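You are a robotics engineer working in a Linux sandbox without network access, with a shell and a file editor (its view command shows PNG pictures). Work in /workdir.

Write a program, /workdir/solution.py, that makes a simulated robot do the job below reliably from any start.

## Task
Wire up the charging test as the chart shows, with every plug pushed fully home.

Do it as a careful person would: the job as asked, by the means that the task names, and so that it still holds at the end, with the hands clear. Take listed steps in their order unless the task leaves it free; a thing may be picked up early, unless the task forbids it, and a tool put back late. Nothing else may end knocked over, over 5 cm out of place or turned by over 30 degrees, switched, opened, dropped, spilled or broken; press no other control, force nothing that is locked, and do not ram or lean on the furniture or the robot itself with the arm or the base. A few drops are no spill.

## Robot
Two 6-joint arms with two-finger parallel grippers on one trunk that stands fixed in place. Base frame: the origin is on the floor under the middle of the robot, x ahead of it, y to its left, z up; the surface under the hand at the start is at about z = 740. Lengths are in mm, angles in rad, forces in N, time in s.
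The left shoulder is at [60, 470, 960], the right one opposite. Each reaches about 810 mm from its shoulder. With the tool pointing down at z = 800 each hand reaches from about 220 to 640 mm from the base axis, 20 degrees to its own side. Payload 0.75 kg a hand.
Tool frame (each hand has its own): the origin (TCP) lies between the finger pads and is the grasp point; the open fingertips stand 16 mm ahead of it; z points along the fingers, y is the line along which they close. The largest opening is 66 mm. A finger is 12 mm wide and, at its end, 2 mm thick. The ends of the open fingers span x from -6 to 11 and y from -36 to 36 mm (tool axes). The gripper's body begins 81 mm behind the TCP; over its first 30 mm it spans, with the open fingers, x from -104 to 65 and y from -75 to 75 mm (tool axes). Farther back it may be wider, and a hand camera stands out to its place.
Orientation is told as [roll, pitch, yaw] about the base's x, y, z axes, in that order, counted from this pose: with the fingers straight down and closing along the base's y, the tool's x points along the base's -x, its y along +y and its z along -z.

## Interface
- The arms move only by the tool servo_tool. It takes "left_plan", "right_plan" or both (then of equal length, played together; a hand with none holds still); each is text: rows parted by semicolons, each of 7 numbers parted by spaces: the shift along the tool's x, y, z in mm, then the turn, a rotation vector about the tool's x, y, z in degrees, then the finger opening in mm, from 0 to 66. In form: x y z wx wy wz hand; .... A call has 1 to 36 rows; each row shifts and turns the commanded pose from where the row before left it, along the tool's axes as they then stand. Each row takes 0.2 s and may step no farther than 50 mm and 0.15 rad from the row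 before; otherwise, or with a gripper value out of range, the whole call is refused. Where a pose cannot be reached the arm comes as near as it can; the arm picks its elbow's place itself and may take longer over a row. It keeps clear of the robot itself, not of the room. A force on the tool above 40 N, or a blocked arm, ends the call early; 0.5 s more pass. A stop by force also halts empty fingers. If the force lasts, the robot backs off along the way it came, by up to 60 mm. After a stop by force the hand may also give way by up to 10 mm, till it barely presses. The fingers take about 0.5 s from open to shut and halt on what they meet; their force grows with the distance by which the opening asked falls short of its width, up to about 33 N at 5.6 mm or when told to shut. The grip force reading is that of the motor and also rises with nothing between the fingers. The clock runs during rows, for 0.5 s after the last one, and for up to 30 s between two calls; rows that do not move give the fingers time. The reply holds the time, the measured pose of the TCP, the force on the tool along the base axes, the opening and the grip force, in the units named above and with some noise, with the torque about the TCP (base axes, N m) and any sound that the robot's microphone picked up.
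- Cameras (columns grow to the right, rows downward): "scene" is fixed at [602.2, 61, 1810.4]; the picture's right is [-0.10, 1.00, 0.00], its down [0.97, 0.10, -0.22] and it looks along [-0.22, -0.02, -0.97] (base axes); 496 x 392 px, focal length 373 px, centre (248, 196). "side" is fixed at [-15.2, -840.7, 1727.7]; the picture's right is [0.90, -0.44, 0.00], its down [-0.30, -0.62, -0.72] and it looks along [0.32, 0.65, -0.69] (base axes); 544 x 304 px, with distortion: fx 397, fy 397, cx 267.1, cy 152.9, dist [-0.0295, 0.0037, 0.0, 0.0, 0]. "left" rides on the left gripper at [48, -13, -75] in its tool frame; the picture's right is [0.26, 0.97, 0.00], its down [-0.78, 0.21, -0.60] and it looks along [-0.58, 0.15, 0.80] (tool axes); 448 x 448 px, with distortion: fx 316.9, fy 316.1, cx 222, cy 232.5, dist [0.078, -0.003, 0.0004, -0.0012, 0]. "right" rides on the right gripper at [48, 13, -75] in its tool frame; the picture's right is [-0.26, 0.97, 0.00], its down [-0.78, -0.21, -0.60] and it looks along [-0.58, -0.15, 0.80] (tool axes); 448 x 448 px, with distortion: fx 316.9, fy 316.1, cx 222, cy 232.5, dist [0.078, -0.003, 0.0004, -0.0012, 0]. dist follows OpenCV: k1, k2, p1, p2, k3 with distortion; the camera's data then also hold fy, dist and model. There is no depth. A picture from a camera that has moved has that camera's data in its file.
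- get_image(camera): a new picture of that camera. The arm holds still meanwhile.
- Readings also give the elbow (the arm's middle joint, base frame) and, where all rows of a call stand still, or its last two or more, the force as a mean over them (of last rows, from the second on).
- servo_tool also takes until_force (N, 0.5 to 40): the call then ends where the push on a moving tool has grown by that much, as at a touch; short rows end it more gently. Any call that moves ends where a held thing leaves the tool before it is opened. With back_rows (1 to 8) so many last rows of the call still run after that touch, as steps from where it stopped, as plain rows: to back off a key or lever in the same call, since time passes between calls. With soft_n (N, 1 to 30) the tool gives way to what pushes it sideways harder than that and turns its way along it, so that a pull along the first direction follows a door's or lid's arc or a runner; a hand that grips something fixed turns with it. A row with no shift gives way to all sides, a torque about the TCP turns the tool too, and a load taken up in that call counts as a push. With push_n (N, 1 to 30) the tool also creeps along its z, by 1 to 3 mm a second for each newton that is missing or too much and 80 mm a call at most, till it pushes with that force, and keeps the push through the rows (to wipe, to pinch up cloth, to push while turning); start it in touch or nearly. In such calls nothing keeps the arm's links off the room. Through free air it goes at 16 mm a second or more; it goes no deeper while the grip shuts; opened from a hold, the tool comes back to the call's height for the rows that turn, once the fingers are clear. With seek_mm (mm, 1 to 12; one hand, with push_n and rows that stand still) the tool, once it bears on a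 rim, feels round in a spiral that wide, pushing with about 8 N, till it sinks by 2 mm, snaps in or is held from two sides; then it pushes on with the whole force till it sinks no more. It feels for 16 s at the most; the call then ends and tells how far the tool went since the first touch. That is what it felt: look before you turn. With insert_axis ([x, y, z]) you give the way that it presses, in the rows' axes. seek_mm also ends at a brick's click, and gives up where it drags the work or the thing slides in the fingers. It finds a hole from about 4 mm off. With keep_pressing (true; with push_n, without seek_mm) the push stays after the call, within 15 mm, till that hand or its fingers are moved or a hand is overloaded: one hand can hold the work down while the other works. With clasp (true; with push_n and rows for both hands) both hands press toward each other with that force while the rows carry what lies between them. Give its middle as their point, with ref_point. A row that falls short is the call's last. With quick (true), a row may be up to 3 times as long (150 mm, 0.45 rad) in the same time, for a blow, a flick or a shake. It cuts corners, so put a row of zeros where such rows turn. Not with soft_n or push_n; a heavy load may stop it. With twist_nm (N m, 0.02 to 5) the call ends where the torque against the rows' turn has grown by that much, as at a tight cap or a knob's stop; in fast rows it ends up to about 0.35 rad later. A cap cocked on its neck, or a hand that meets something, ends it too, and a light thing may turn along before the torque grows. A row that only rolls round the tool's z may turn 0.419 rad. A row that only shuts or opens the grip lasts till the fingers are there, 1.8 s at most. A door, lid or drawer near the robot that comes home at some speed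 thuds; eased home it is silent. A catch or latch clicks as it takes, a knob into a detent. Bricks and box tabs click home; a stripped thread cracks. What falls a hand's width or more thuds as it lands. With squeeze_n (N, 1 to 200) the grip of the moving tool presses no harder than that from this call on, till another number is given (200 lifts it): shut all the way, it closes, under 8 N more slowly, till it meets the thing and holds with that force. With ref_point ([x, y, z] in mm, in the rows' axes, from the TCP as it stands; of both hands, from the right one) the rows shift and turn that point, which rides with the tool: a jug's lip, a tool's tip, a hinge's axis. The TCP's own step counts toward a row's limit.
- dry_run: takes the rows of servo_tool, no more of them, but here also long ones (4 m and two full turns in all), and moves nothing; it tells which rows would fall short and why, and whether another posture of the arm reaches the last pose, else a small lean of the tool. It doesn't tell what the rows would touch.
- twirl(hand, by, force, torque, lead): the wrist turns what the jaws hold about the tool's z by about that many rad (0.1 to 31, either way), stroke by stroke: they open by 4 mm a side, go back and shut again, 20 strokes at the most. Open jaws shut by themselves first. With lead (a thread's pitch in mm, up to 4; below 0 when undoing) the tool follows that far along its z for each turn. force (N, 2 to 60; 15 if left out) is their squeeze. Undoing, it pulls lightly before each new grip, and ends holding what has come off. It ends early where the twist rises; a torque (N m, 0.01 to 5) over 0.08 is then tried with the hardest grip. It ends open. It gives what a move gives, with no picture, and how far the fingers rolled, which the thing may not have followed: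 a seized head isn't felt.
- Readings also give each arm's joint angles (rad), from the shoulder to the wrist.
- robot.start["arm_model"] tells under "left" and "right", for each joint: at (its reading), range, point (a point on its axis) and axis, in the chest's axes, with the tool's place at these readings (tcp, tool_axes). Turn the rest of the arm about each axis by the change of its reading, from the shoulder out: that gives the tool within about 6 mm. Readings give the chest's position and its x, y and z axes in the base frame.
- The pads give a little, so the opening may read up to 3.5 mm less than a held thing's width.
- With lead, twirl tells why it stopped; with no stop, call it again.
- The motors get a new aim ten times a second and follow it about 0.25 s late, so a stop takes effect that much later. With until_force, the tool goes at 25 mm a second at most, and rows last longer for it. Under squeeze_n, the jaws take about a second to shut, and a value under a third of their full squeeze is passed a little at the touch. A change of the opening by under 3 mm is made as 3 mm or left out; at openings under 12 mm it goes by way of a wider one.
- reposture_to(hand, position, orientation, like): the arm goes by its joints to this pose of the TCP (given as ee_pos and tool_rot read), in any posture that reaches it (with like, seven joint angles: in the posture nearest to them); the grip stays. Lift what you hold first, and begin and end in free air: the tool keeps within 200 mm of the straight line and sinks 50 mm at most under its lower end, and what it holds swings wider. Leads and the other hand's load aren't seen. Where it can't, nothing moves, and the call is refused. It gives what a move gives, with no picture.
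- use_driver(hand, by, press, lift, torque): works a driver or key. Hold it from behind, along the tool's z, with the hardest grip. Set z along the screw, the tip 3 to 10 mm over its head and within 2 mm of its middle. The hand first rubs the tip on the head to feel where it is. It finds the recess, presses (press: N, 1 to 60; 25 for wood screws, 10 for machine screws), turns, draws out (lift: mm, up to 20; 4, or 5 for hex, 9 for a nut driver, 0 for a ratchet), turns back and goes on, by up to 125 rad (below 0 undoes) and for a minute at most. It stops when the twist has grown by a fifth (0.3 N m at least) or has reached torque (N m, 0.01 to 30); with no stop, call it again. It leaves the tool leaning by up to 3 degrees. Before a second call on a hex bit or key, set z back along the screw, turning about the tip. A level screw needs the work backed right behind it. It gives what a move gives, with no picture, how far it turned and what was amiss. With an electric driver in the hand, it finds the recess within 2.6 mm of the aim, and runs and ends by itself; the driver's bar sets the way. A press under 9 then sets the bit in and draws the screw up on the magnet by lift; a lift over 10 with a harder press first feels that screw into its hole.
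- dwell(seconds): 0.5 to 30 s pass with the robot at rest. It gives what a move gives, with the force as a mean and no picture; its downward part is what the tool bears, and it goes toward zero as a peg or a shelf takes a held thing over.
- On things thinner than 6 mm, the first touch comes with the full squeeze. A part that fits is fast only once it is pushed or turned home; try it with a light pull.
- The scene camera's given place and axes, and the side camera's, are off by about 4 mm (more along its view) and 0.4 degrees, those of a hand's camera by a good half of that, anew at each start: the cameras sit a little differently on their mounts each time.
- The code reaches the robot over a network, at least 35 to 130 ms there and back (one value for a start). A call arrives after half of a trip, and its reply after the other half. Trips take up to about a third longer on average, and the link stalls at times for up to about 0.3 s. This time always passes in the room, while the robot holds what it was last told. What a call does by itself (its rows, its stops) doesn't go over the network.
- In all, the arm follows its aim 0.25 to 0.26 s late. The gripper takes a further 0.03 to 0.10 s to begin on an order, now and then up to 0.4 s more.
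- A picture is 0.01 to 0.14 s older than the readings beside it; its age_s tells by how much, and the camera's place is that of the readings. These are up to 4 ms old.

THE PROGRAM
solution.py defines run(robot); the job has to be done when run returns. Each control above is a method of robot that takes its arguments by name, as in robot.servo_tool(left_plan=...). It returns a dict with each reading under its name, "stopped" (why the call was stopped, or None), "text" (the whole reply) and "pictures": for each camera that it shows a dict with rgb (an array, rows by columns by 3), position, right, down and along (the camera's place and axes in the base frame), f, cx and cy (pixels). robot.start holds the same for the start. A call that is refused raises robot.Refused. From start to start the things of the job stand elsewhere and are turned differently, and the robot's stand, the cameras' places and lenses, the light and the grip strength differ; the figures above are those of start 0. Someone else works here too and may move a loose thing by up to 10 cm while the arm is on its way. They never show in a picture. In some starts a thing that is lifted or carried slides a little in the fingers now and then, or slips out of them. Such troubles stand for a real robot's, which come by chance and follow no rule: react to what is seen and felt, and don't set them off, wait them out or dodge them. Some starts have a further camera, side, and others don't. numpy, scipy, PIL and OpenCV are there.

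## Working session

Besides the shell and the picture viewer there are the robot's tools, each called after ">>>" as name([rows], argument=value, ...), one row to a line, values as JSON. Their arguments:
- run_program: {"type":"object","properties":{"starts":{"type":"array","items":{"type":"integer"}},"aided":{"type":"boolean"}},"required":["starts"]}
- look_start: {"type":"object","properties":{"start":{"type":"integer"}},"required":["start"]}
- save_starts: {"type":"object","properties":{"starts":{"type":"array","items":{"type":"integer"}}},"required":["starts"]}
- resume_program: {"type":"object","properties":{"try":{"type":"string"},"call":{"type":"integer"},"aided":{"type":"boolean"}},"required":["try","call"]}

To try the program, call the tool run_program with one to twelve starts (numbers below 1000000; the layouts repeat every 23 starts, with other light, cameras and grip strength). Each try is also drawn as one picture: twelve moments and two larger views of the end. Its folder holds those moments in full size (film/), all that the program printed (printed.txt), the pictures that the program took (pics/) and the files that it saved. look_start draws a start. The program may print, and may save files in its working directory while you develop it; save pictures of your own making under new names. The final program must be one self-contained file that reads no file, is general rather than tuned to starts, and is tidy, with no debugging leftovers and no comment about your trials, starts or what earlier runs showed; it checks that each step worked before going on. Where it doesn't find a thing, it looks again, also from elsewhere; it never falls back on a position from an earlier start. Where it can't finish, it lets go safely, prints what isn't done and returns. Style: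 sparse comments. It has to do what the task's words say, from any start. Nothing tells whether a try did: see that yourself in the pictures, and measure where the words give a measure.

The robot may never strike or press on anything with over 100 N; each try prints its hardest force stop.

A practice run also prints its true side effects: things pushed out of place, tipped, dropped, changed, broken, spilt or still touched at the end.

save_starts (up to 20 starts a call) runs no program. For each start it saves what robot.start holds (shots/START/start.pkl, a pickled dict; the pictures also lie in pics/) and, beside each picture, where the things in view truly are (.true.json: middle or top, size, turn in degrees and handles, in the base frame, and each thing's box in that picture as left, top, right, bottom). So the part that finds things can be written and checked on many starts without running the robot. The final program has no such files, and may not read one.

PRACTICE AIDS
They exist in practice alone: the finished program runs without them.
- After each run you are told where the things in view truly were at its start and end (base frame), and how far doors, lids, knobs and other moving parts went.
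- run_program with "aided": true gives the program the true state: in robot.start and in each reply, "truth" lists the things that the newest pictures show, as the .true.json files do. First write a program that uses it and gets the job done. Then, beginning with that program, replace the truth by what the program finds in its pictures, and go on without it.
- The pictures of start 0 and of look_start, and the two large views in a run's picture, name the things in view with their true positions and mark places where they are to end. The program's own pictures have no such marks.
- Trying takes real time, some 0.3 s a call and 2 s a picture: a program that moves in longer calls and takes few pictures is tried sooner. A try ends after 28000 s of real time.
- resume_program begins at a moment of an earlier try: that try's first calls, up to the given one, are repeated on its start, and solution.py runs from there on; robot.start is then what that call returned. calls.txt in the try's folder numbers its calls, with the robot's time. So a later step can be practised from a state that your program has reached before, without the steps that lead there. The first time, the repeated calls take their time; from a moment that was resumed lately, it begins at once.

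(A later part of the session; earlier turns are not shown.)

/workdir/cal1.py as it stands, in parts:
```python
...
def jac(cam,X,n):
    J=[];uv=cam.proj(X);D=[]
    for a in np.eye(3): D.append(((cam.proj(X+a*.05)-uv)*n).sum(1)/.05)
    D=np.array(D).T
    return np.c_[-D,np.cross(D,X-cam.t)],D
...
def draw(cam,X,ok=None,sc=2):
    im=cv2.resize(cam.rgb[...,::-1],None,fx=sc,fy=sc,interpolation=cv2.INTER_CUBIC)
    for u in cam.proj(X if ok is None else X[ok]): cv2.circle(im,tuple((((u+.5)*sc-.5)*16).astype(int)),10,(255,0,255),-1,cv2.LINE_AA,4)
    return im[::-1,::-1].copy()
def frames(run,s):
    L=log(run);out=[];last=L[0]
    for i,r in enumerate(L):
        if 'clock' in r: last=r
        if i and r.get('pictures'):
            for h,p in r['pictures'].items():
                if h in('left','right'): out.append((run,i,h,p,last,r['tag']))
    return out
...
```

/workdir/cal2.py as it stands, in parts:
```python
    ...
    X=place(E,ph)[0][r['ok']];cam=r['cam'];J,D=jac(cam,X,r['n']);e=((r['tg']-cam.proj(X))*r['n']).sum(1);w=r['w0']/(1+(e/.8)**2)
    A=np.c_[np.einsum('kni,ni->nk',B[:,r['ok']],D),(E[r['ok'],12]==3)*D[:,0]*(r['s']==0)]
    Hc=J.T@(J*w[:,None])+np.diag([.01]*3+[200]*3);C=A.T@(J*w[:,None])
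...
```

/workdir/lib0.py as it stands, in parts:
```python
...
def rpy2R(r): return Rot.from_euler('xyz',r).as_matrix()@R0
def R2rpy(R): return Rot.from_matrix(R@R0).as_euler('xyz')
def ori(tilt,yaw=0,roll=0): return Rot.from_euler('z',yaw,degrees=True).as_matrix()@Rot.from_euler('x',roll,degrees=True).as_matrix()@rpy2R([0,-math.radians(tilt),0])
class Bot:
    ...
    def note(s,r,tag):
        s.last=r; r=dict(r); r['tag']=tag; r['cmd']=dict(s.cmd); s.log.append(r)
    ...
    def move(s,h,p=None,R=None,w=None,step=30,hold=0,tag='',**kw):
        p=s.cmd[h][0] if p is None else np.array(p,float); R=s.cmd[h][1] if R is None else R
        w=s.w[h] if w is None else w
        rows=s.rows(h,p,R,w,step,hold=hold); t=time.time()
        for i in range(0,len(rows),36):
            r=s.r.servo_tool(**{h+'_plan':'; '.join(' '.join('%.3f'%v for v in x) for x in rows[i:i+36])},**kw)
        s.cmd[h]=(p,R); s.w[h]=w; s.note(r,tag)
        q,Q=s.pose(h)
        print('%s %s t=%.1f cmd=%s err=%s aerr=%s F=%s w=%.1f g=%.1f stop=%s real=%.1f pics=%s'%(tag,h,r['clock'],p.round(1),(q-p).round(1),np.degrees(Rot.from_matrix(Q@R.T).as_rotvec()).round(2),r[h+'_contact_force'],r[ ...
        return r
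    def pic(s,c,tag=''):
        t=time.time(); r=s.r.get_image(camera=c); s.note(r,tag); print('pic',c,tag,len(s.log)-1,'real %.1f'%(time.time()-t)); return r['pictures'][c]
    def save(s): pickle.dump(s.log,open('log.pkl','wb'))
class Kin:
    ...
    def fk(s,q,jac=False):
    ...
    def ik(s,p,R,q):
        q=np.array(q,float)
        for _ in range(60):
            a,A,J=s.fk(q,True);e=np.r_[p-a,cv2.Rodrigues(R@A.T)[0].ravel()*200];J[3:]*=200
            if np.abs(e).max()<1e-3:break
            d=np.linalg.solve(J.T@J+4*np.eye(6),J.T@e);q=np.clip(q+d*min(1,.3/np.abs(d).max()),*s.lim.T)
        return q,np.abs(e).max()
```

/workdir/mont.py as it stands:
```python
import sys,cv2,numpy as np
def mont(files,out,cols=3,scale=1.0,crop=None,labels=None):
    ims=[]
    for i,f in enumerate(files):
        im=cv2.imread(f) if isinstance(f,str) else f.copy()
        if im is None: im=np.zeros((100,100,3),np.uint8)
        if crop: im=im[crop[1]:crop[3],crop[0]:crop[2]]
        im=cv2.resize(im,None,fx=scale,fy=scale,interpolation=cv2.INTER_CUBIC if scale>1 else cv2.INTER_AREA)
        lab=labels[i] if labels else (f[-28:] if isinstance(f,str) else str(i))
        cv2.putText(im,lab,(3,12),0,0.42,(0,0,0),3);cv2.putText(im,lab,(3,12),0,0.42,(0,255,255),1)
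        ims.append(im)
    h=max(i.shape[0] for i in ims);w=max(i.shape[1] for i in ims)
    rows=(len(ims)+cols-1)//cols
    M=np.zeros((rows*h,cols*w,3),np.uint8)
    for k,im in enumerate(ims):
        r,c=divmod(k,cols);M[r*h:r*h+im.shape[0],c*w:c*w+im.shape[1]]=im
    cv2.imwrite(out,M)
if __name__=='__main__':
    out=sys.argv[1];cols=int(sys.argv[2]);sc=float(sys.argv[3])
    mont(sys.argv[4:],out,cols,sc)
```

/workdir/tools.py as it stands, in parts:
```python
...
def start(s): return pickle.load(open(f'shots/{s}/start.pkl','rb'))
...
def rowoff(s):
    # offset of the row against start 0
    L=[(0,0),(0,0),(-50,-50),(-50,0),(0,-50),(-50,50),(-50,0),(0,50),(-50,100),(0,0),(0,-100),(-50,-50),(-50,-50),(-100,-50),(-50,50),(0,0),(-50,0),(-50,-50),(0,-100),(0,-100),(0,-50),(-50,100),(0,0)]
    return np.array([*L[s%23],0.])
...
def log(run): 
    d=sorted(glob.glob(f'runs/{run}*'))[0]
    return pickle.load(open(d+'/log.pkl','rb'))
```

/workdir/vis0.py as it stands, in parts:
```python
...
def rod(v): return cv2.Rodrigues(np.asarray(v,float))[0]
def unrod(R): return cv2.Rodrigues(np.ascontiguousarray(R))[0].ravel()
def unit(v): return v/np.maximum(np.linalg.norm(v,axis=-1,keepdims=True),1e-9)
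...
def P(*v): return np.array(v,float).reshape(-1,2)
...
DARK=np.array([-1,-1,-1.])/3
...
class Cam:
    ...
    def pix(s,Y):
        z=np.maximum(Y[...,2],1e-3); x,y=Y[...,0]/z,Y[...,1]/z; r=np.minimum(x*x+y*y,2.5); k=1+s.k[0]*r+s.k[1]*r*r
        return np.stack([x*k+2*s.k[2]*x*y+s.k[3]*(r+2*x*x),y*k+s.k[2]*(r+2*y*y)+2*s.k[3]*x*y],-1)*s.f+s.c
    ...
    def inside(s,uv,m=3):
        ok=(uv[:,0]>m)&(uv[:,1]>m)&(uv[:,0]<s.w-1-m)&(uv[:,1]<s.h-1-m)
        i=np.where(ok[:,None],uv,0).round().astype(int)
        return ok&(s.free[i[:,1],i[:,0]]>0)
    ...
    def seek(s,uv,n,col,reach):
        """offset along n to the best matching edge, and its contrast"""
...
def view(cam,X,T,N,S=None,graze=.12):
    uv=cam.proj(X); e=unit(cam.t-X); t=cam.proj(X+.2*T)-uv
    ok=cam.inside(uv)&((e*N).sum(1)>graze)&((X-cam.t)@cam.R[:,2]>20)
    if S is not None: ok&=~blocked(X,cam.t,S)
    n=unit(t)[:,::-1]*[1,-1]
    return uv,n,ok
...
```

```bash
cd /workdir; python3 cal1.py all >/dev/null; cat > cal3.py <<'EOF'
from cal1 import *
from lib0 import Kin,rpy2R
from scipy.optimize import least_squares
np.set_printoptions(linewidth=200,suppress=True,precision=2)
res=pickle.load(open('fits.pkl','rb'))
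def feats(K,q):
    p,R,J=K.fk(q,True)
    # gravity torques of lumped masses (N m)
    pts=[];Rm=np.eye(3);t=np.zeros(3);P=[]
    for i in range(6):
        P.append(Rm@K.pt[i]+t);Q=rod(K.ax[i]*(q[i]-K.q0[i]));t=t+Rm@(K.pt[i]-Q@K.pt[i]);Rm=Rm@Q
    A=J[3:].T;tau=np.zeros(6)
    for m,c,n in ((.8,(P[1]+P[2]*2)/3,2),(.6,(P[2]+P[3])/2,3),(.3,(P[3]+P[4])/2,4),(.8,p-R[:,2]*115-R[:,0]*10,6)):
        for j in range(n): tau[j]+=np.cross(c-P[j],[0,0,-9.81*m])@A[j]/1000
    return p,R,J,tau
for s in (0,2,7):
  L0=start(s)
  for h in ('left','right'):
    K=Kin(L0['arm_model'][h]);D=[]
    for r in res:
        if r['s']!=s or r['h']!=h or r['q']<.7: continue
        l=r['last'];q,_=K.ik(np.array(l[h+'_ee_pos']),rpy2R(l[h+'_tool_rot']),np.array(l[h+'_joint angles'])[K.J])
        qc,_=K.ik(*l['cmd'][h],q)
        p,R,J,tau=feats(K,q);c=r['t0']+rowoff(s)+[537,0,740]
        Jc=J.copy();Jc[:3]+=np.cross(J[3:].T,c-p).T
        M=np.zeros((6,6));M[:3,:3]=R;M[3:,3:]=R
        e=np.r_[r['t']-r['t0'],unrod(r['R']@r['R0'].T)]
        C=np.linalg.inv(r['H'])*.25+np.diag([.2**2]*3+[.0007**2]*3)
        D.append(dict(Jc=Jc,M=M,e=e,W=np.linalg.cholesky(np.linalg.inv(C)).T,tau=tau,q=q,lag=qc-q,tag=r['tag'],c=c))
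    def run(name,f,sig):
        A=np.vstack([d['W']@f(d)*(1 if d['tag']!='frp' else .3) for d in D]);b=np.concatenate([d['W']@d['e']*(1 if d['tag']!='frp' else .3) for d in D])
        x=np.linalg.solve(A.T@A+np.diag(np.array(sig,float)**-2),A.T@b);e=np.array([d['e']-f(d)@x for d in D if d['tag']!='frp'])
        print(s,h,name,'rms mm',np.sqrt((e[:,:3]**2).mean(0)),'deg',np.degrees(np.sqrt((e[:,3:]**2).mean(0))),'chi',np.sqrt(np.mean((A@x-b)**2)).round(2));return x
    e=np.array([d['e'] for d in D]);print('raw',e.mean(0)[:3],np.degrees(e.mean(0)[3:]),e.std(0)[:3],np.degrees(e.std(0)[3:]))
    x=run('off',lambda d:np.c_[d['Jc'],d['M']],[.05]*6+[2.5]*3+[.005]*3);print('   ',np.degrees(x[:6]),x[6:9],np.degrees(x[9:]))
    x=run('+grav',lambda d:np.c_[d['Jc'],d['M'],d['Jc']*d['tau']],[.05]*6+[2.5]*3+[.005]*3+[.05]*6);print('   ',np.degrees(x[:6]),x[6:9],np.degrees(x[9:12]),x[12:]*1000)
    x=run('+lag',lambda d:np.c_[d['Jc'],d['M'],d['Jc']*d['tau'],d['Jc']*np.tanh(d['tau']/.05),d['Jc']*np.tanh(d['lag']/.004)],[.05]*6+[2.5]*3+[.005]*3+[.05]*6+[.01]*12);print('   ',np.degrees(x[:6]),x[6:9],np.degrees(x[9:12]),x[12:18]*1000,x[18:24]*1000,x[24:]*1000)
EOF
python3 cal3.py
```

```text
raw [-2.61 -3.53 -2.91] [-1.12 -0.13 -1.24] [0.66 0.66 1.  ] [0.14 0.39 0.21]
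0 left off rms mm [0.81 0.98 1.57] deg [0.09 0.35 0.17] chi 1.13
    [ 0.44 -0.03 -0.01 -0.12 -1.08 -0.03] [2.15 1.41 2.94] [ 0.47 -0.04 -0.03]
0 left +grav rms mm [0.77 1.01 1.57] deg [0.09 0.34 0.16] chi 1.11
    [ 0.42 -0.1   0.04 -0.21 -1.07 -0.04] [2.07 1.13 3.06] [ 0.5  -0.06 -0.03] [  0.     0.04   0.09   7.39  -0.63 -12.53]
0 left +lag rms mm [0.7  0.97 1.53] deg [0.08 0.35 0.14] chi 1.05
    [ 0.37  0.01  0.03 -0.51 -1.06 -0.08] [2.04 0.82 2.42] [ 0.54 -0.11 -0.03] [ 0.   -0.   -0.09  6.88 -1.89 -4.8 ] [ 0.    0.    0.02  5.98  0.42 -3.83] [ 0.05  0.08 -0.6   0.9  -0.09  0.88]
raw [ 3.36  0.49 -2.16] [-2.89 -1.52  2.41] [0.92 1.53 1.17] [0.19 0.33 0.45]
0 right off rms mm [0.66 0.92 0.85] deg [0.09 0.2  0.17] chi 0.86
    [ 0.78  0.56 -0.67 -3.07  1.17 -0.73] [-1.67 -0.36  2.71] [0.19 0.25 0.01]
0 right +grav rms mm [0.66 0.9  0.85] deg [0.1  0.2  0.17] chi 0.84
    [ 0.75  0.72 -0.8  -3.08  1.17 -0.77] [-1.71 -0.22  2.39] [0.17 0.19 0.01] [ 0.   -0.23  0.66  4.64  1.04 -8.19]
0 right +lag rms mm [0.66 0.9  0.85] deg [0.1  0.21 0.18] chi 0.82
    [ 0.76  0.66 -0.77 -2.95  1.16 -0.78] [-1.67 -0.34  2.53] [0.19 0.19 0.01] [ 0.   -0.21  0.64  4.19  4.15 -7.33] [ 0.    0.46 -0.54 -2.33 -0.64 -5.86] [-0.09 -0.17  0.04 -0.65  0.04 -0.62]
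raw [2.54 4.6  1.37] [ 2.2   0.38 -1.35] [0.64 0.66 0.66] [0.44 0.33 0.41]
2 left off rms mm [0.6  0.46 0.71] deg [0.08 0.17 0.11] chi 0.72
    [-0.6  -0.1   0.1   0.58  0.51 -3.25] [-0.75 -2.13 -1.45] [-0.3   0.03  0.03]
2 left +grav rms mm [0.52 0.44 0.68] deg [0.08 0.16 0.11] chi 0.67
    [-0.59  0.05  0.19  0.64  0.59 -3.28] [-1.26 -2.15 -1.69] [-0.22 -0.09  0.04] [ 0.   -0.17 -0.69  3.17  8.61 -7.61]
2 left +lag rms mm [0.52 0.43 0.7 ] deg [0.07 0.17 0.11] chi 0.65
    [-0.58  0.06  0.12  0.37  0.57 -3.27] [-1.28 -2.06 -1.67] [-0.23 -0.07  0.04] [ 0.   -0.21 -0.34  0.01  9.89 -5.48] [ 0.    0.04  0.09  5.09 -0.32 -4.38] [-0.24 -0.    0.17 -0.64  0.2  -0.44]
raw [ 2.51 -2.51 -1.2 ] [-1.04  0.81  1.34] [0.73 0.68 0.72] [0.58 0.4  0.45]
2 right off rms mm [0.63 0.97 0.96] deg [0.05 0.31 0.33] chi 1.05
    [-0.28  0.14 -0.29  1.    0.24 -2.86] [-0.44 -0.1   1.77] [-0.23  0.17 -0.02]
2 right +grav rms mm [0.59 0.98 0.92] deg [0.06 0.31 0.32] chi 1.01
    [-0.34  0.37 -0.48  1.    0.22 -2.96] [-0.43  0.08  1.36] [-0.26  0.08 -0.02] [ 0.   -0.44  0.98  7.71  1.14  9.9 ]
2 right +lag rms mm [0.59 0.96 0.91] deg [0.06 0.31 0.32] chi 0.99
    [-0.33  0.28 -0.46  1.    0.21 -2.97] [-0.48  0.15  1.61] [-0.23  0.09 -0.02] [ 0.   -0.36  1.17  7.8   2.45  1.91] [ 0.    0.2  -0.32  0.05 -0.27  1.53] [ 0.28  0.28  0.18 -0.13  0.23  0.38]
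raw [3.49 6.45 3.  ] [-2.73  2.32  5.21] [1.2  1.54 1.41] [0.39 0.61 0.5 ]
7 left off rms mm [1.06 0.82 1.46] deg [0.39 0.26 0.24] chi 0.95
    [-1.42 -0.27  0.01  3.71  0.46  1.64] [ 0.34  2.21 -2.16] [ 0.16  0.23 -0.05]
7 left +grav rms mm [1.01 0.86 1.42] deg [0.38 0.26 0.24] chi 0.91
    [-1.44  0.04 -0.16  3.74  0.49  1.59] [ 0.21  2.23 -2.7 ] [ 0.21  0.13 -0.05] [ 0.   -0.45  0.44  3.2   3.06  1.64]
7 left +lag rms mm [1.02 0.87 1.39] deg [0.39 0.25 0.24] chi 0.86
    [-1.46  0.06 -0.17  3.69  0.48  1.55] [ 0.17  2.03 -2.71] [ 0.22  0.11 -0.05] [ 0.   -0.51  0.68  6.21  1.28 -0.14] [ 0.    0.04 -0.12  1.03  0.74 -0.11] [ 0.02  0.49  0.19 -0.6   0.4  -0.24]
raw [ 7.33 -4.28 -0.56] [-1.09  1.32 -0.43] [1.38 0.77 0.85] [0.33 0.56 0.5 ]
7 right off rms mm [0.77 0.71 1.34] deg [0.09 0.29 0.12] chi 1.24
    [-0.64  0.   -0.39  1.23  1.42 -1.86] [-1.64  1.45  3.78] [-0.16  0.48 -0.04]
7 right +grav rms mm [0.61 0.79 1.16] deg [0.11 0.27 0.14] chi 1.13
    [-0.69  0.54 -0.68  1.13  1.51 -1.91] [-1.54  1.65  2.84] [-0.27  0.46 -0.02] [ 0.   -0.79  0.77  8.05 -4.5  26.19]
7 right +lag rms mm [0.64 0.74 1.12] deg [0.11 0.27 0.13] chi 1.07
    [-0.65  0.46 -0.63  1.36  1.48 -1.9 ] [-1.63  1.39  3.17] [-0.22  0.5  -0.02] [ 0.   -0.76  0.78  8.44 -4.72 12.84] [ 0.    0.32 -0.44 -4.44  0.06 10.27] [-0.24  0.28  0.25 -1.22  0.12 -0.33]
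```

```bash
cd /workdir; sed -i "s/^        print('%s %s t=/        say('%s %s t=/; s/; print('pic',c/; say('pic',c/" lib0.py; cat >> lib0.py <<'EOF'
def say(*a):
    with open('say.txt','a') as f: print(*a,file=f)
EOF
cat > e3.py <<'EOF'
def run(robot):
    b=Bot(robot)
    say(robot.dry_run(left_plan='0 0 0 0 0 0 66'))
    say(robot.dry_run(left_plan='-600 0 0 0 0 0 66'))
    for h,sg in (('left',1),('right',-1)):
        b.move(h,[330,sg*330,900],ori(0))
        for w in (66,50,35,25,17,13,0,66):
            b.move(h,w=w,hold=3); b.pic(h,'fing')
    b.move('left',[400,20,900],ori(0,0),w=20)
    Rr=ori(50,90)
    b.move('right',[380,-200,950],ori(25,45));b.move('right',[400,-110,905],Rr); b.pic('right')
    b.move('right',[400,-70,890],Rr); b.pic('right')
    b.move('left',[400,30,900],ori(0,60),w=20); b.pic('right')
    b.move('right',[380,-300,950],ori(25,0))
    t=time.time()
    r=robot.reposture_to(hand='left',position=[400,200,850],orientation=list(R2rpy(ori(40)))); say(r['text'],time.time()-t)
    b.cmd['left']=(np.array([400,200,850.]),ori(40)); b.note(r,'rep')
    b.move('left',hold=3)
    for i in range(4): b.move('left',tag='still')
    for i in range(3): r=robot.dwell(seconds=1); b.note(r,'dwell'); say(r['left_ee_pos'],r['left_contact_force'])
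    for i in range(12): b.move('left',b.cmd['left'][0]+[1,0,0],tag='step')
    say(robot.dry_run(left_plan='0 0 0 0 0 0 66'))
    b.save()
EOF
cat lib0.py e3.py > solution.py
cat > t2.py <<'EOF'
from tools import *
from lib0 import *
np.set_printoptions(linewidth=200,suppress=True,precision=2)
for run in ('004_start0','004_start2','004_start7'):
  L=log(run)
  for h in ('left','right'):
    K=Kin(L[0]['arm_model'][h]); prev=None;A=[];B=[]
    for r in L[1:]:
        if 'clock' not in r: continue
        if r['tag'].startswith('fr') and prev is not None and not np.allclose(prev['cmd'][h][1],r['cmd'][h][1]):
            qm=np.array(r[h+'_joint angles'])[K.J]
            qc,_=K.ik(*r['cmd'][h],qm); qe,_=K.ik(np.array(r[h+'_ee_pos']),rpy2R(r[h+'_tool_rot']),qm)
            J=K.fk(qe,True)[2];J[:3]/=1000
            A.append(qe-qc);B.append(J.T@np.r_[r[h+'_contact_force'],r[h+'_wrist_torque']])
        prev=r
    A=np.array(A);B=np.array(B);k=[np.polyfit(A[:,j],B[:,j],1) for j in range(6)]
    print(run,h,'K',np.array(k)[:,0],'zero mrad',-np.array(k)[:,1]/np.array(k)[:,0]*1000,'res Nm',np.array([np.std(B[:,j]-np.polyval(k[j],A[:,j])) for j in range(6)]),'corr',np.array([np.corrcoef(A[:,j],B[:,j])[0,1] for j in range(6)]))
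EOF
python3 t2.py
```

```text
004_start0 left K [ 17.    77.19 136.4   12.14  33.21   5.84] zero mrad [ 0.58  5.29 -2.35  1.21  1.29  5.19] res Nm [0.41 0.44 0.58 0.16 0.41 0.05] corr [0.09 0.75 0.67 0.3  0.25 0.56]
004_start0 right K [ 29.96  83.22 122.4   13.58  41.89   4.66] zero mrad [-1.91  4.93 -3.68  9.71  2.06 -8.61] res Nm [0.42 0.42 0.62 0.14 0.47 0.06] corr [0.14 0.85 0.59 0.36 0.27 0.39]
004_start2 left K [ 48.89  71.14 167.87  20.44  65.93   2.11] zero mrad [-0.55  3.94 -4.95  5.93 -0.18  5.54] res Nm [0.42 0.34 0.59 0.14 0.45 0.05] corr [0.31 0.86 0.64 0.49 0.44 0.2 ]
004_start2 right K [ 16.05  82.37 146.7   21.04  50.87   3.37] zero mrad [  9.04  10.14 -12.34   8.45   2.89  -7.68] res Nm [0.36 0.42 0.61 0.16 0.36 0.06] corr [0.1  0.74 0.65 0.52 0.43 0.27]
004_start7 left K [ 42.55  79.85 137.81  18.45  25.97   2.89] zero mrad [ -8.82   9.1    2.92 -17.84 -17.97   9.83] res Nm [0.39 0.42 0.54 0.14 0.4  0.05] corr [0.21 0.74 0.66 0.49 0.19 0.23]
004_start7 right K [ 62.22  65.9  181.61  17.96  37.39   0.  ] zero mrad [   -3.54     2.03    -0.46     2.62    -1.74 -2133.03] res Nm [0.43 0.43 0.67 0.17 0.53 0.06] corr [0.38 0.77 0.68 0.48 0.22 0.  ]
```

>>> run_program(starts=[0])

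```text
start 0: the program ran to its end; ended at 66 s after 67 calls; force stops 0; side effects: none; picture: runs/005_start0/film.png
truly, at the start (base frame, mm): charging lead middle [366.0, 351.0, 742.0]; wide plug middle [466.0, 376.0, 744.0], turned -106.0 degrees; narrow plug middle [437.0, 277.0, 744.0], turned -106.0 degrees; charging lead middle [367.0, -25.0, 742.0]; wide plug middle [398.0, 66.0, 744.0], turned -56.0 degrees; narrow plug middle [477.0, -9.0, 744.0], turned -54.0 degrees; charging lead middle [376.0, -16.0, 743.0]; wide plug middle [466.0, 36.0, 744.0], turned -92.0 degrees; narrow plug middle [463.0, -69.0, 744.0], turned -88.0 degrees; charging lead middle [274.0, -347.0, 741.0]; wide plug middle [336.0, -265.0, 744.0], turned -68.0 degrees; narrow plug middle [376.0, -361.0, 744.0], turned -68.0 degrees; power lead middle [357.0, -157.0, 742.0]; round plug middle [457.0, -130.0, 745.0], turned -105.0 degrees; round plug middle [431.0, -230.0, 745.0], turned -105.0 degrees; cased phone middle [611.0, 163.0, 776.0], turned -90.0 degrees
truly, at the end (base frame, mm): charging lead middle [366.0, 351.0, 742.0]; wide plug middle [466.0, 376.0, 744.0], turned -106.0 degrees; narrow plug middle [437.0, 277.0, 744.0], turned -106.0 degrees; charging lead middle [367.0, -25.0, 742.0]; wide plug middle [398.0, 66.0, 744.0], turned -56.0 degrees; narrow plug middle [477.0, -9.0, 744.0], turned -54.0 degrees; charging lead middle [376.0, -16.0, 743.0]; wide plug middle [466.0, 36.0, 744.0], turned -92.0 degrees; narrow plug middle [463.0, -69.0, 744.0], turned -88.0 degrees; charging lead middle [274.0, -347.0, 741.0]; wide plug middle [336.0, -265.0, 744.0], turned -68.0 degrees; narrow plug middle [376.0, -361.0, 744.0], turned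 -68.0 degrees; power lead middle [357.0, -157.0, 742.0]; round plug middle [457.0, -130.0, 745.0], turned -105.0 degrees; round plug middle [431.0, -230.0, 745.0], turned -105.0 degrees; cased phone middle [611.0, 163.0, 776.0], turned -90.0 degrees
```

```bash
cd /workdir; d=$(ls -d runs/* | tail -1); grep -v "^pic\|^right_\|chest" $d/say.txt | cut -c1-400 | awk 'NR<3 || NR>24' | sed 's/real=.*//'; python3 - <<'EOF'
from tools import *
L=log('005');P=[list(r['pictures'].values())[0]['rgb'][::-1,::-1,::-1] for r in L[1:] if r.get('pictures')]
g=lambda im:(255*(im/255.)**.6).astype(np.uint8)
mont([g(P[i]) for i in (0,3,4,5,16,17,18,12)],'v/a.png',4,1.1)
EOF
```

```text
{'stopped': None, 'text': 'every row is in reach', 'every row is in reach': '', 'pictures': {}}
{'stopped': None, 'text': 'left hand would fall short: row 1 (row 1: the arm is stretched; short by 453.0 mm and 0.0 rad; no clear posture reaches the last pose from here)', 'left hand would fall short': 'row 1 (row 1: the arm is stretched; short by 453.0 mm and 0.0 rad; no clear posture reaches the last pose from here)', 'pictures': {}}
 left t=41.4 cmd=[400.  30. 900.] err=[-1.2 -2.7 -9.7] aerr=[ 1.18  0.44 -0.46] F=[8.8, -10.9, 1.3] w=20.0 g=0.1 stop=None 
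 right t=45.4 cmd=[ 380. -300.  950.] err=[-3.8  0.6 -6.7] aerr=[-0.01  1.28  0.52] F=[0.2, -0.4, -3.6] w=66.1 g=0.1 stop=None 
clock: 47.6
left_ee_pos: [397.8, 202.1, 838.9]
left_tool_rot: [0.023, -0.681, -0.007]
left_contact_force: [2.9, -4.4, -3.4]
left_wrist_torque: [-0.05, -0.01, 0.17]
left_width: 20.0
left_gripper_force: 0.0
left_joint angles: [0.908, 0.328, 0.0, 2.121, -1.178, 0.579, 1.895]
left_elbow: [153.9, 349.1, 1225.1]
 left t=49.0 cmd=[400. 200. 850.] err=[ -2.4   2.3 -11.2] aerr=[1.11 0.98 0.28] F=[3.5, -4.0, -2.4] w=20.0 g=0.0 stop=None 
still left t=49.7 cmd=[400. 200. 850.] err=[ -2.5   2.4 -11.2] aerr=[1.11 0.98 0.28] F=[3.3, -4.4, -3.8] w=20.0 g=0.0 stop=None 
still left t=50.5 cmd=[400. 200. 850.] err=[ -2.5   2.4 -11.2] aerr=[1.11 0.98 0.28] F=[2.8, -3.5, -2.5] w=20.0 g=0.0 stop=None 
still left t=51.2 cmd=[400. 200. 850.] err=[ -2.6   2.5 -11.2] aerr=[1.11 0.98 0.28] F=[2.6, -3.4, -3.3] w=20.0 g=0.0 stop=None 
still left t=52.0 cmd=[400. 200. 850.] err=[ -2.6   2.6 -11.1] aerr=[1.11 0.98 0.28] F=[2.0, -4.0, -4.2] w=20.0 g=0.0 stop=None 
[397.1, 202.6, 838.8] [2.5, -4.2, -3.3]
[397.0, 202.6, 838.9] [2.3, -2.6, -3.6]
[396.9, 202.7, 838.9] [1.2, -2.9, -3.5]
step left t=57.4 cmd=[401. 200. 850.] err=[ -4.1   2.4 -11.1] aerr=[1.11 0.97 0.22] F=[0.8, -3.0, -2.3] w=20.0 g=0.1 stop=None 
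step left t=58.2 cmd=[402. 200. 850.] err=[ -5.    2.4 -11. ] aerr=[1.16 1.03 0.03] F=[1.3, -1.5, -2.6] w=20.0 g=0.1 stop=None 
step left t=59.0 cmd=[403. 200. 850.] err=[ -5.5   3.7 -11. ] aerr=[ 1.34  1.08 -0.05] F=[-0.6, 0.1, -3.5] w=20.0 g=0.1 stop=None 
step left t=59.7 cmd=[404. 200. 850.] err=[ -6.1   4.  -10.9] aerr=[ 1.34  1.08 -0.05] F=[-0.7, -1.5, -2.9] w=20.0 g=0.0 stop=None 
step left t=60.5 cmd=[405. 200. 850.] err=[ -6.    4.  -10.8] aerr=[1.25 1.09 0.1 ] F=[-3.0, 1.6, -0.6] w=20.0 g=0.1 stop=None 
step left t=61.2 cmd=[406. 200. 850.] err=[ -6.    4.5 -10.3] aerr=[1.25 1.09 0.05] F=[-2.3, 1.5, -0.8] w=20.0 g=0.1 stop=None 
step left t=62.0 cmd=[407. 200. 850.] err=[-5.6  3.2 -9.1] aerr=[ 1.16  0.97 -0.03] F=[-3.3, 2.4, -1.3] w=20.0 g=0.0 stop=None 
step left t=62.8 cmd=[408. 200. 850.] err=[-5.6  4.4 -9.3] aerr=[1.16 0.97 0.03] F=[-2.7, 3.1, 0.1] w=20.0 g=0.0 stop=None 
step left t=63.5 cmd=[409. 200. 850.] err=[-6.3  4.1 -9.2] aerr=[ 1.16  0.97 -0.03] F=[-1.8, 3.1, 0.7] w=20.0 g=0.0 stop=None 
step left t=64.3 cmd=[410. 200. 850.] err=[-5.6  4.  -8. ] aerr=[1.02 0.86 0.04] F=[-3.7, 3.0, 0.2] w=20.0 g=0.1 stop=None 
step left t=65.0 cmd=[411. 200. 850.] err=[-6.1  2.9 -7.4] aerr=[ 0.93  0.92 -0.04] F=[-3.2, 2.6, 0.2] w=20.0 g=0.1 stop=None 
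step left t=65.8 cmd=[412. 200. 850.] err=[-5.5  3.9 -7. ] aerr=[0.84 0.92 0.06] F=[-4.4, 4.3, 0.7] w=20.0 g=0.0 stop=None 
{'stopped': None, 'text': 'every row is in reach', 'every row is in reach': '', 'pictures': {}}
```

View /workdir/v/a.png

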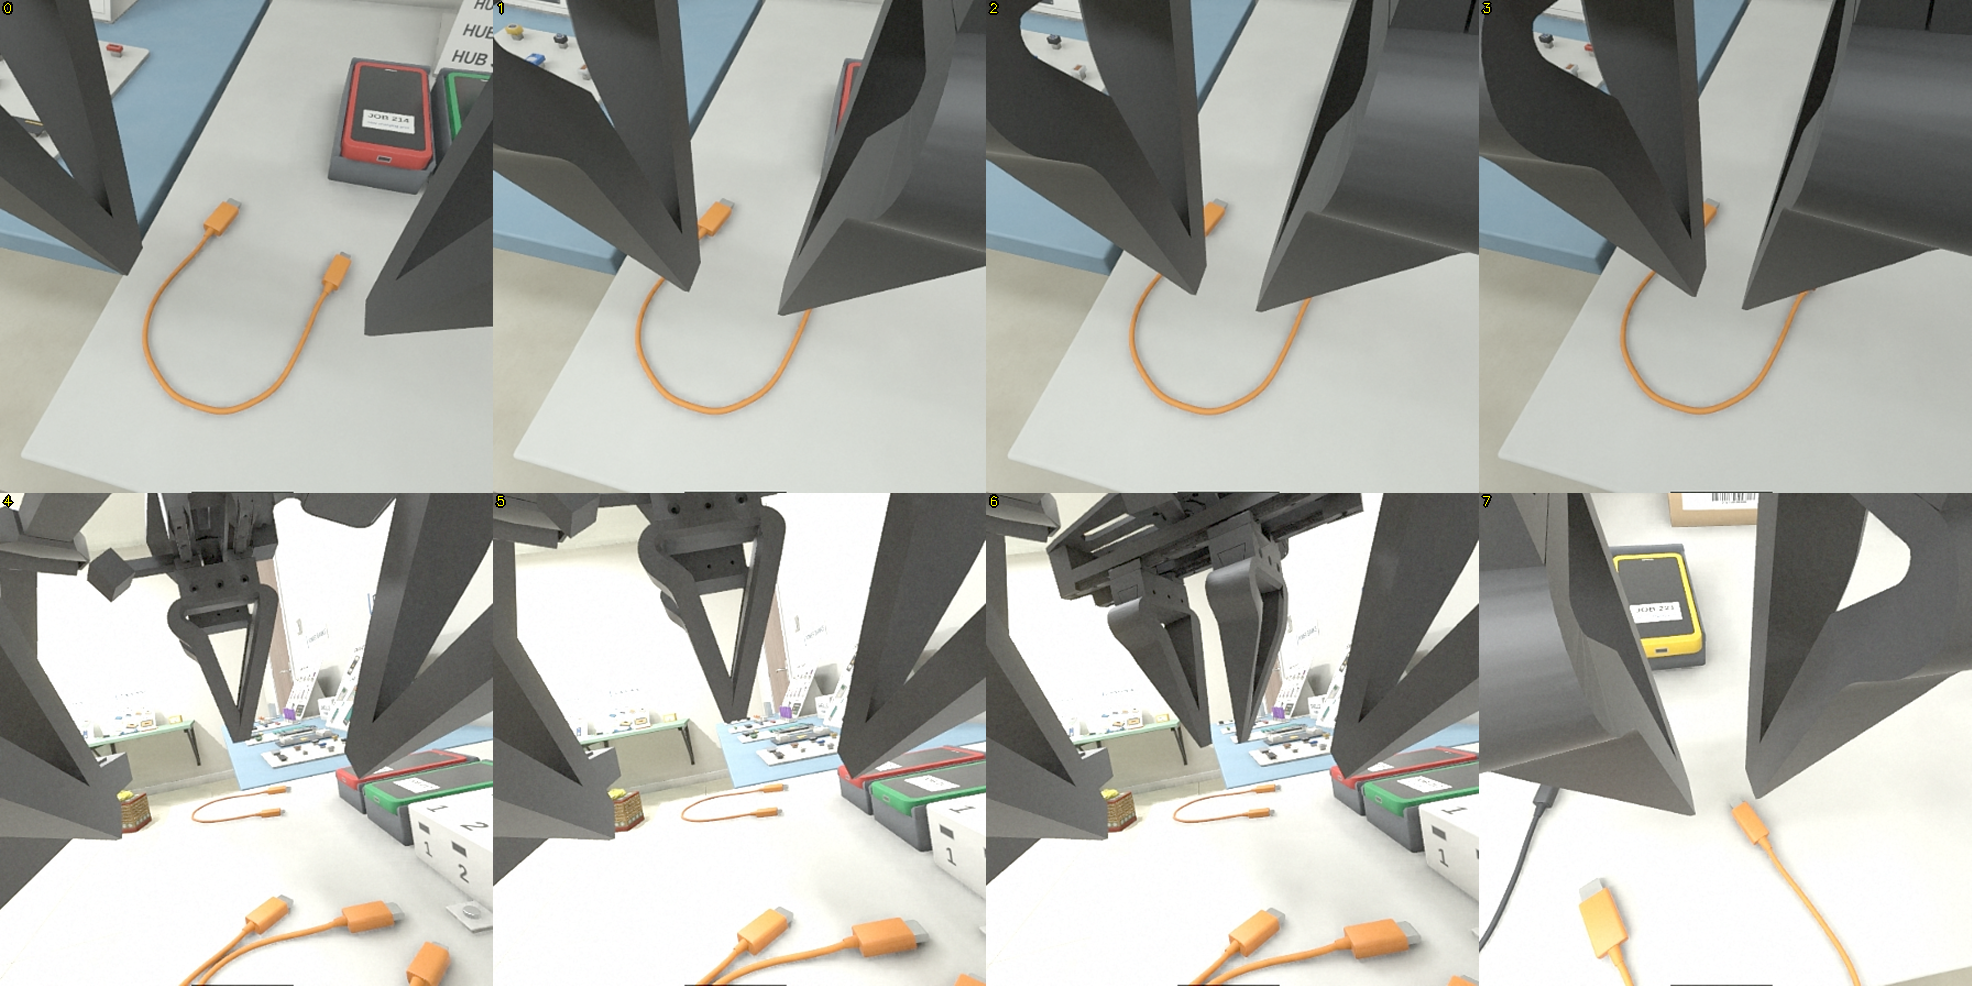

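```bash
cd /workdir; python3 - <<'EOF'
from tools import *
L=log('005');P=[list(r['pictures'].values())[0]['rgb'][...,::-1] for r in L[1:] if r.get('pictures')]
print([r['left_width'] for r in L[1:17] if 'clock' in r],[r['right_width'] for r in L[17:] if 'clock' in r][:10])
g=lambda im:(255*(im/255.)**.5).astype(np.uint8)
ims=[]
for i in (0,2,4,6):
    im=cv2.resize(g(P[i])[120:290,60:400],None,fx=2.8,fy=2.8,interpolation=cv2.INTER_CUBIC)
    for x in range(60,400,20): cv2.putText(im,str(x),(int((x-60+.5)*2.8),470),0,.35,(0,0,255)); cv2.line(im,(int((x-60+.5)*2.8),455),(int((x-60+.5)*2.8),475),(0,0,255))
    for y in range(140,290,20): cv2.putText(im,str(y),(2,int((y-120+.5)*2.8)),0,.35,(0,0,255)); cv2.line(im,(0,int((y-120+.5)*2.8)),(40,int((y-120+.5)*2.8)),(0,0,255))
    ims.append(im)
mont(ims,'v/a.png',2)
EOF
```

```text
[66.1, 66.1, 49.9, 35.1, 24.9, 17.1, 13.0, 0.0, 66.1] [66.1, 66.1, 49.9, 35.1, 24.9, 17.1, 13.0, 0.0, 66.1, 66.1]
```

View /workdir/v/a.png

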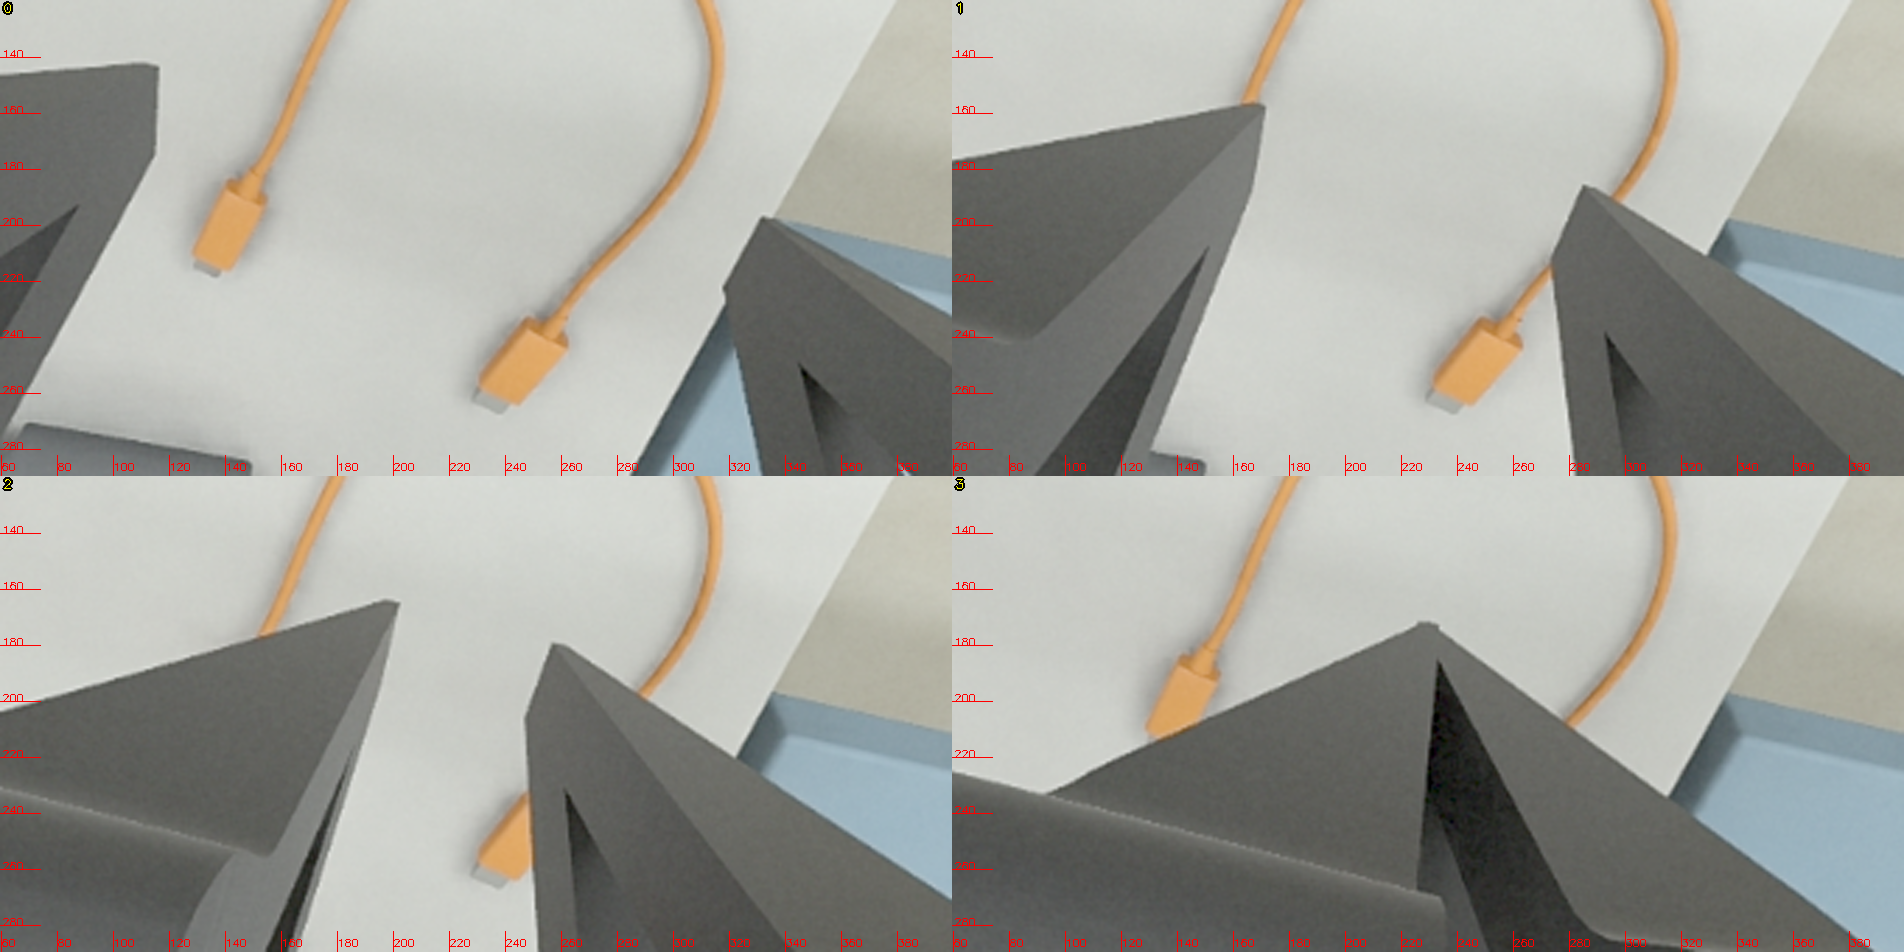

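```bash
cd /workdir; cat > cal4.py <<'EOF'
from cal1 import *
from lib0 import rpy2R
from scipy.optimize import least_squares
np.set_printoptions(linewidth=200,suppress=True,precision=2)
def toolcam(p,l,h):
    c=Cam(p);R=rpy2R(l[h+'_tool_rot']);c.t=R.T@(c.t-l[h+'_ee_pos']);c.R=R.T@c.R;return c
F=[]
for s in range(40):
    d=start(s)
    for h in('left','right'): F.append(((s,h),toolcam(d['pictures'][h],d,h),d[h+'_width']))
for run,i,h,p,last,tag in frames('005',0):
    if tag=='fing' and last[h+'_width']>5: F.append(((0,h),toolcam(p,last,h),last[h+'_width']))
for h in('left','right'): print(h,np.mean([c.t for k,c,w in F if k[1]==h],0),np.std([c.t for k,c,w in F if k[1]==h],0),np.degrees(unrod(np.mean([c.R for k,c,w in F if k[1]==h],0))))
# manual seed
c=F[80][1]
obs={'A':[(66.1,-1,116.5,143),(66.1,1,331.5,197),(35.1,-1,171.5,157.5),(35.1,1,285,186),(17.1,-1,202,165),(17.1,1,257,179)],
'B':[(66.1,-1,115,175),(66.1,1,317.5,224),(35.1,-1,166.5,188),(35.1,1,274,213),(17.1,1,247,206)]}
def tri(o):
    s=least_squares(lambda z:np.concatenate([c.pix((np.array([z[0],sg*(w/2+z[1]),z[2]])-c.t-[2,1.3,2.5])@c.R)-[u,v] for w,sg,u,v in o]),[0,0,16.]);print(s.x,s.fun);return s.x
A,B=tri(obs['A']),tri(obs['B'])
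G=np.array([A+[9,8,-25],A+[0,1.5,0],A,B,B+[-6,1.5,-25]])
def ed(G,w):
    X=[];T=[]
    for sg in(1,-1):
        Q=(G+[0,w/2,0])*[1,sg,1]
        for a,b,n in((0,1,14),(2,3,8),(3,4,14)):
            for u in np.linspace(.1,.9,n): X.append(Q[a]+u*(Q[b]-Q[a]));T.append(unit(Q[b]-Q[a])*sg)
    return np.array(X),np.array(T)
# seed the two long edges
o=[(0,66.1,-1,60,147),(0,66.1,1,400,232),(0,35.1,-1,60,177.5),(0,35.1,1,400,252),(0,17.1,-1,60,204),(0,17.1,1,400,271),(4,66.1,-1,60,268),(4,66.1,1,332,289),(4,35.1,-1,128,278),(4,35.1,1,282,289),(4,17.1,1,252,289),(4,17.1,-1,166,289)]
def f(z):
    G[0,:2]=z[:2];G[4,:2]=z[2:];r=[]
    for k,w,sg,u,v in o:
        a,b=[c.pix(((G[j]+[0,w/2,0])*[1,sg,1]-c.t-[2,1.3,2.5])@c.R) for j in(k,1 if k==0 else 3)];t=unit(b-a);r.append(t[0]*(v-a[1])-t[1]*(u-a[0]))
    return r
s=least_squares(f,np.r_[G[0,:2],G[4,:2]]);print(G,s.fun)
keys=sorted({k for k,_,_ in F});M={k:np.zeros(3) for k in keys};t0=[c.t.copy() for _,c,_ in F]
X,T=ed(G,66);uv,n,_=view(c,X,T,T);sgn=1 if c.seek(uv,n,np.tile(DARK,(len(X),1)),10)[1].mean()>c.seek(uv,-n,np.tile(DARK,(len(X),1)),10)[1].mean() else -1;print('sgn',sgn)
col=np.tile(DARK,(len(X),1))*sgn
for it,reach in enumerate((14,12,8,6,4,3,2,2,2,2)):
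    N=15+3*len(keys);H=np.diag([.05]*15+[1/2.2**2]*(N-15));g=np.r_[np.zeros(15),-np.concatenate([M[k] for k in keys])/2.2**2];Q=[]
    if it<4: H[:15,:15]+=np.eye(15)*1e5
    for j in (2,14): H[j,j]+=1e5
    for (k,c,w),t in zip(F,t0):
        c.t=t+M[k];X,T=ed(G,w);uv,n,_=view(c,X,T,T);r,cc=c.seek(uv,n,col,reach);J,D=jac(c,X,n)
        B_=np.array([ed(G+np.eye(15)[j].reshape(5,3),w)[0]-X for j in range(15)])
        wt=np.clip((cc-.02)/.06,0,1)/(1+(r/(.3*reach))**2)*(3 if w<60 else .5)*c.inside(uv);A_=np.c_[np.einsum('kni,ni->nk',B_,D),J[:,:3]];i=np.r_[0:15,15+3*keys.index(k)+np.arange(3)]
        H[np.ix_(i,i)]+=A_.T@(A_*wt[:,None]);g[i]+=A_.T@(wt*r);Q.append(((np.abs(r)<.7)&(cc>.03)).mean())
    d=np.linalg.solve(H,g);G+=d[:15].reshape(5,3)
    for j,k in enumerate(keys): M[k]=M[k]+d[15+3*j:18+3*j]
print(G,np.round(Q,1));m=np.array([M[k] for k in keys]);print(m.mean(0),m.std(0));print({k:M[k] for k in keys if k[0] in(0,2,7)})
EOF
python3 cal4.py
```

```text
left [ 47.85 -12.73 -74.73] [0.52 0.49 0.13] [-31.16 -24.    72.44]
right [ 47.69  12.57 -76.1 ] [0.18 0.18 0.24] [-25.69 -33.38 100.79]
[12.8  -1.47  8.5 ] [-6.09 -0.64  0.77 -0.27 -1.33 -0.04 -2.95 -1.18  0.86  0.57 -5.02 -1.41]
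[ 4.13 -1.88  7.04] [-6.   -0.23  1.54 -1.14 -0.45  0.03 -3.29 -1.03 -5.24 -0.6 ]
[[ 18.24  10.69 -16.5 ]
 [ 12.8    0.03   8.5 ]
 [ 12.8   -1.47   8.5 ]
 [  4.13  -1.88   7.04]
 [ -5.96   1.37 -17.96]] [ 3.49 -0.99  2.1   1.23 -0.69  1.13  4.1  -1.17 -0.29  2.    4.87  0.44]
sgn 1
[[ 14.94  16.17 -16.5 ]
 [  9.76   4.74   9.35]
 [ 11.72  -0.02  14.43]
 [ -0.83  -0.14  14.36]
 [-12.67   3.21 -17.96]] [0.2 0.5 0.9 0.7 0.9 0.9 0.9 0.9 0.6 1.  0.7 0.5 0.6 1.  1.  0.8 0.8 0.9 0.3 0.8 0.9 1.  0.9 0.9 0.9 0.9 0.9 0.4 1.  0.9 0.6 0.8 1.  0.9 0.9 0.9 0.9 0.9 1.  1.  0.9 1.  0.9 0.9 0.9 0.9 0.6 0.9 0.3
 1.  0.5 0.9 0.5 0.9 1.  1.  0.3 1.  0.9 0.6 0.9 0.9 1.  0.8 0.9 1.  0.9 1.  1.  0.9 0.9 0.9 0.9 0.4 0.9 0.4 1.  1.  0.9 0.6 0.9 0.9 0.8 0.9 0.3 0.9 0.5 0.8 0.9 0.9 1.  0.4 0.7 0.3]
[0.   0.22 0.  ] [1.89 1.15 3.28]
{(0, 'left'): array([ 0.9 , -0.22,  2.52]), (0, 'right'): array([ 0.49, -2.5 ,  1.76]), (2, 'left'): array([ 1.03, -0.49, -4.08]), (2, 'right'): array([0.06, 0.75, 1.22]), (7, 'left'): array([ 1.84,  0.63, -3.65]), (7, 'right'): array([-0.02,  1.98,  1.31])}
```

```bash
cd /workdir; cat >> cal4.py <<'EOF'
print(np.array([t for (k,c,w),t in zip(F,t0) if k[1]=='left'])[[0,1,2,3,4,5,6,7,8,9,40,41,42,43]])
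ims=[]
for i in (0,1,8,10,18,27,80,82,83,84,92,93):
    k,c,w=F[i];X,T=ed(G,w);c.rgb=(255*(c.rgb/255.)**.6).astype(np.uint8);ims.append(draw(c,X,None,1.4)[170:500])
mont(ims,'v/a.png',3)
EOF
python3 cal4.py | tail -14
```

```text
[[ 48.53 -12.84 -74.75]
 [ 47.75 -11.77 -74.63]
 [ 47.48 -11.94 -74.54]
 [ 47.89 -13.69 -74.67]
 [ 47.99 -13.23 -74.71]
 [ 47.06 -11.99 -74.82]
 [ 48.51 -12.15 -74.53]
 [ 47.88 -12.24 -75.02]
 [ 48.23 -12.48 -74.69]
 [ 47.26 -12.95 -74.79]
 [ 48.35 -12.97 -74.84]
 [ 48.17 -13.12 -74.86]
 [ 48.4  -12.97 -74.79]
 [ 48.38 -13.02 -74.81]]
```

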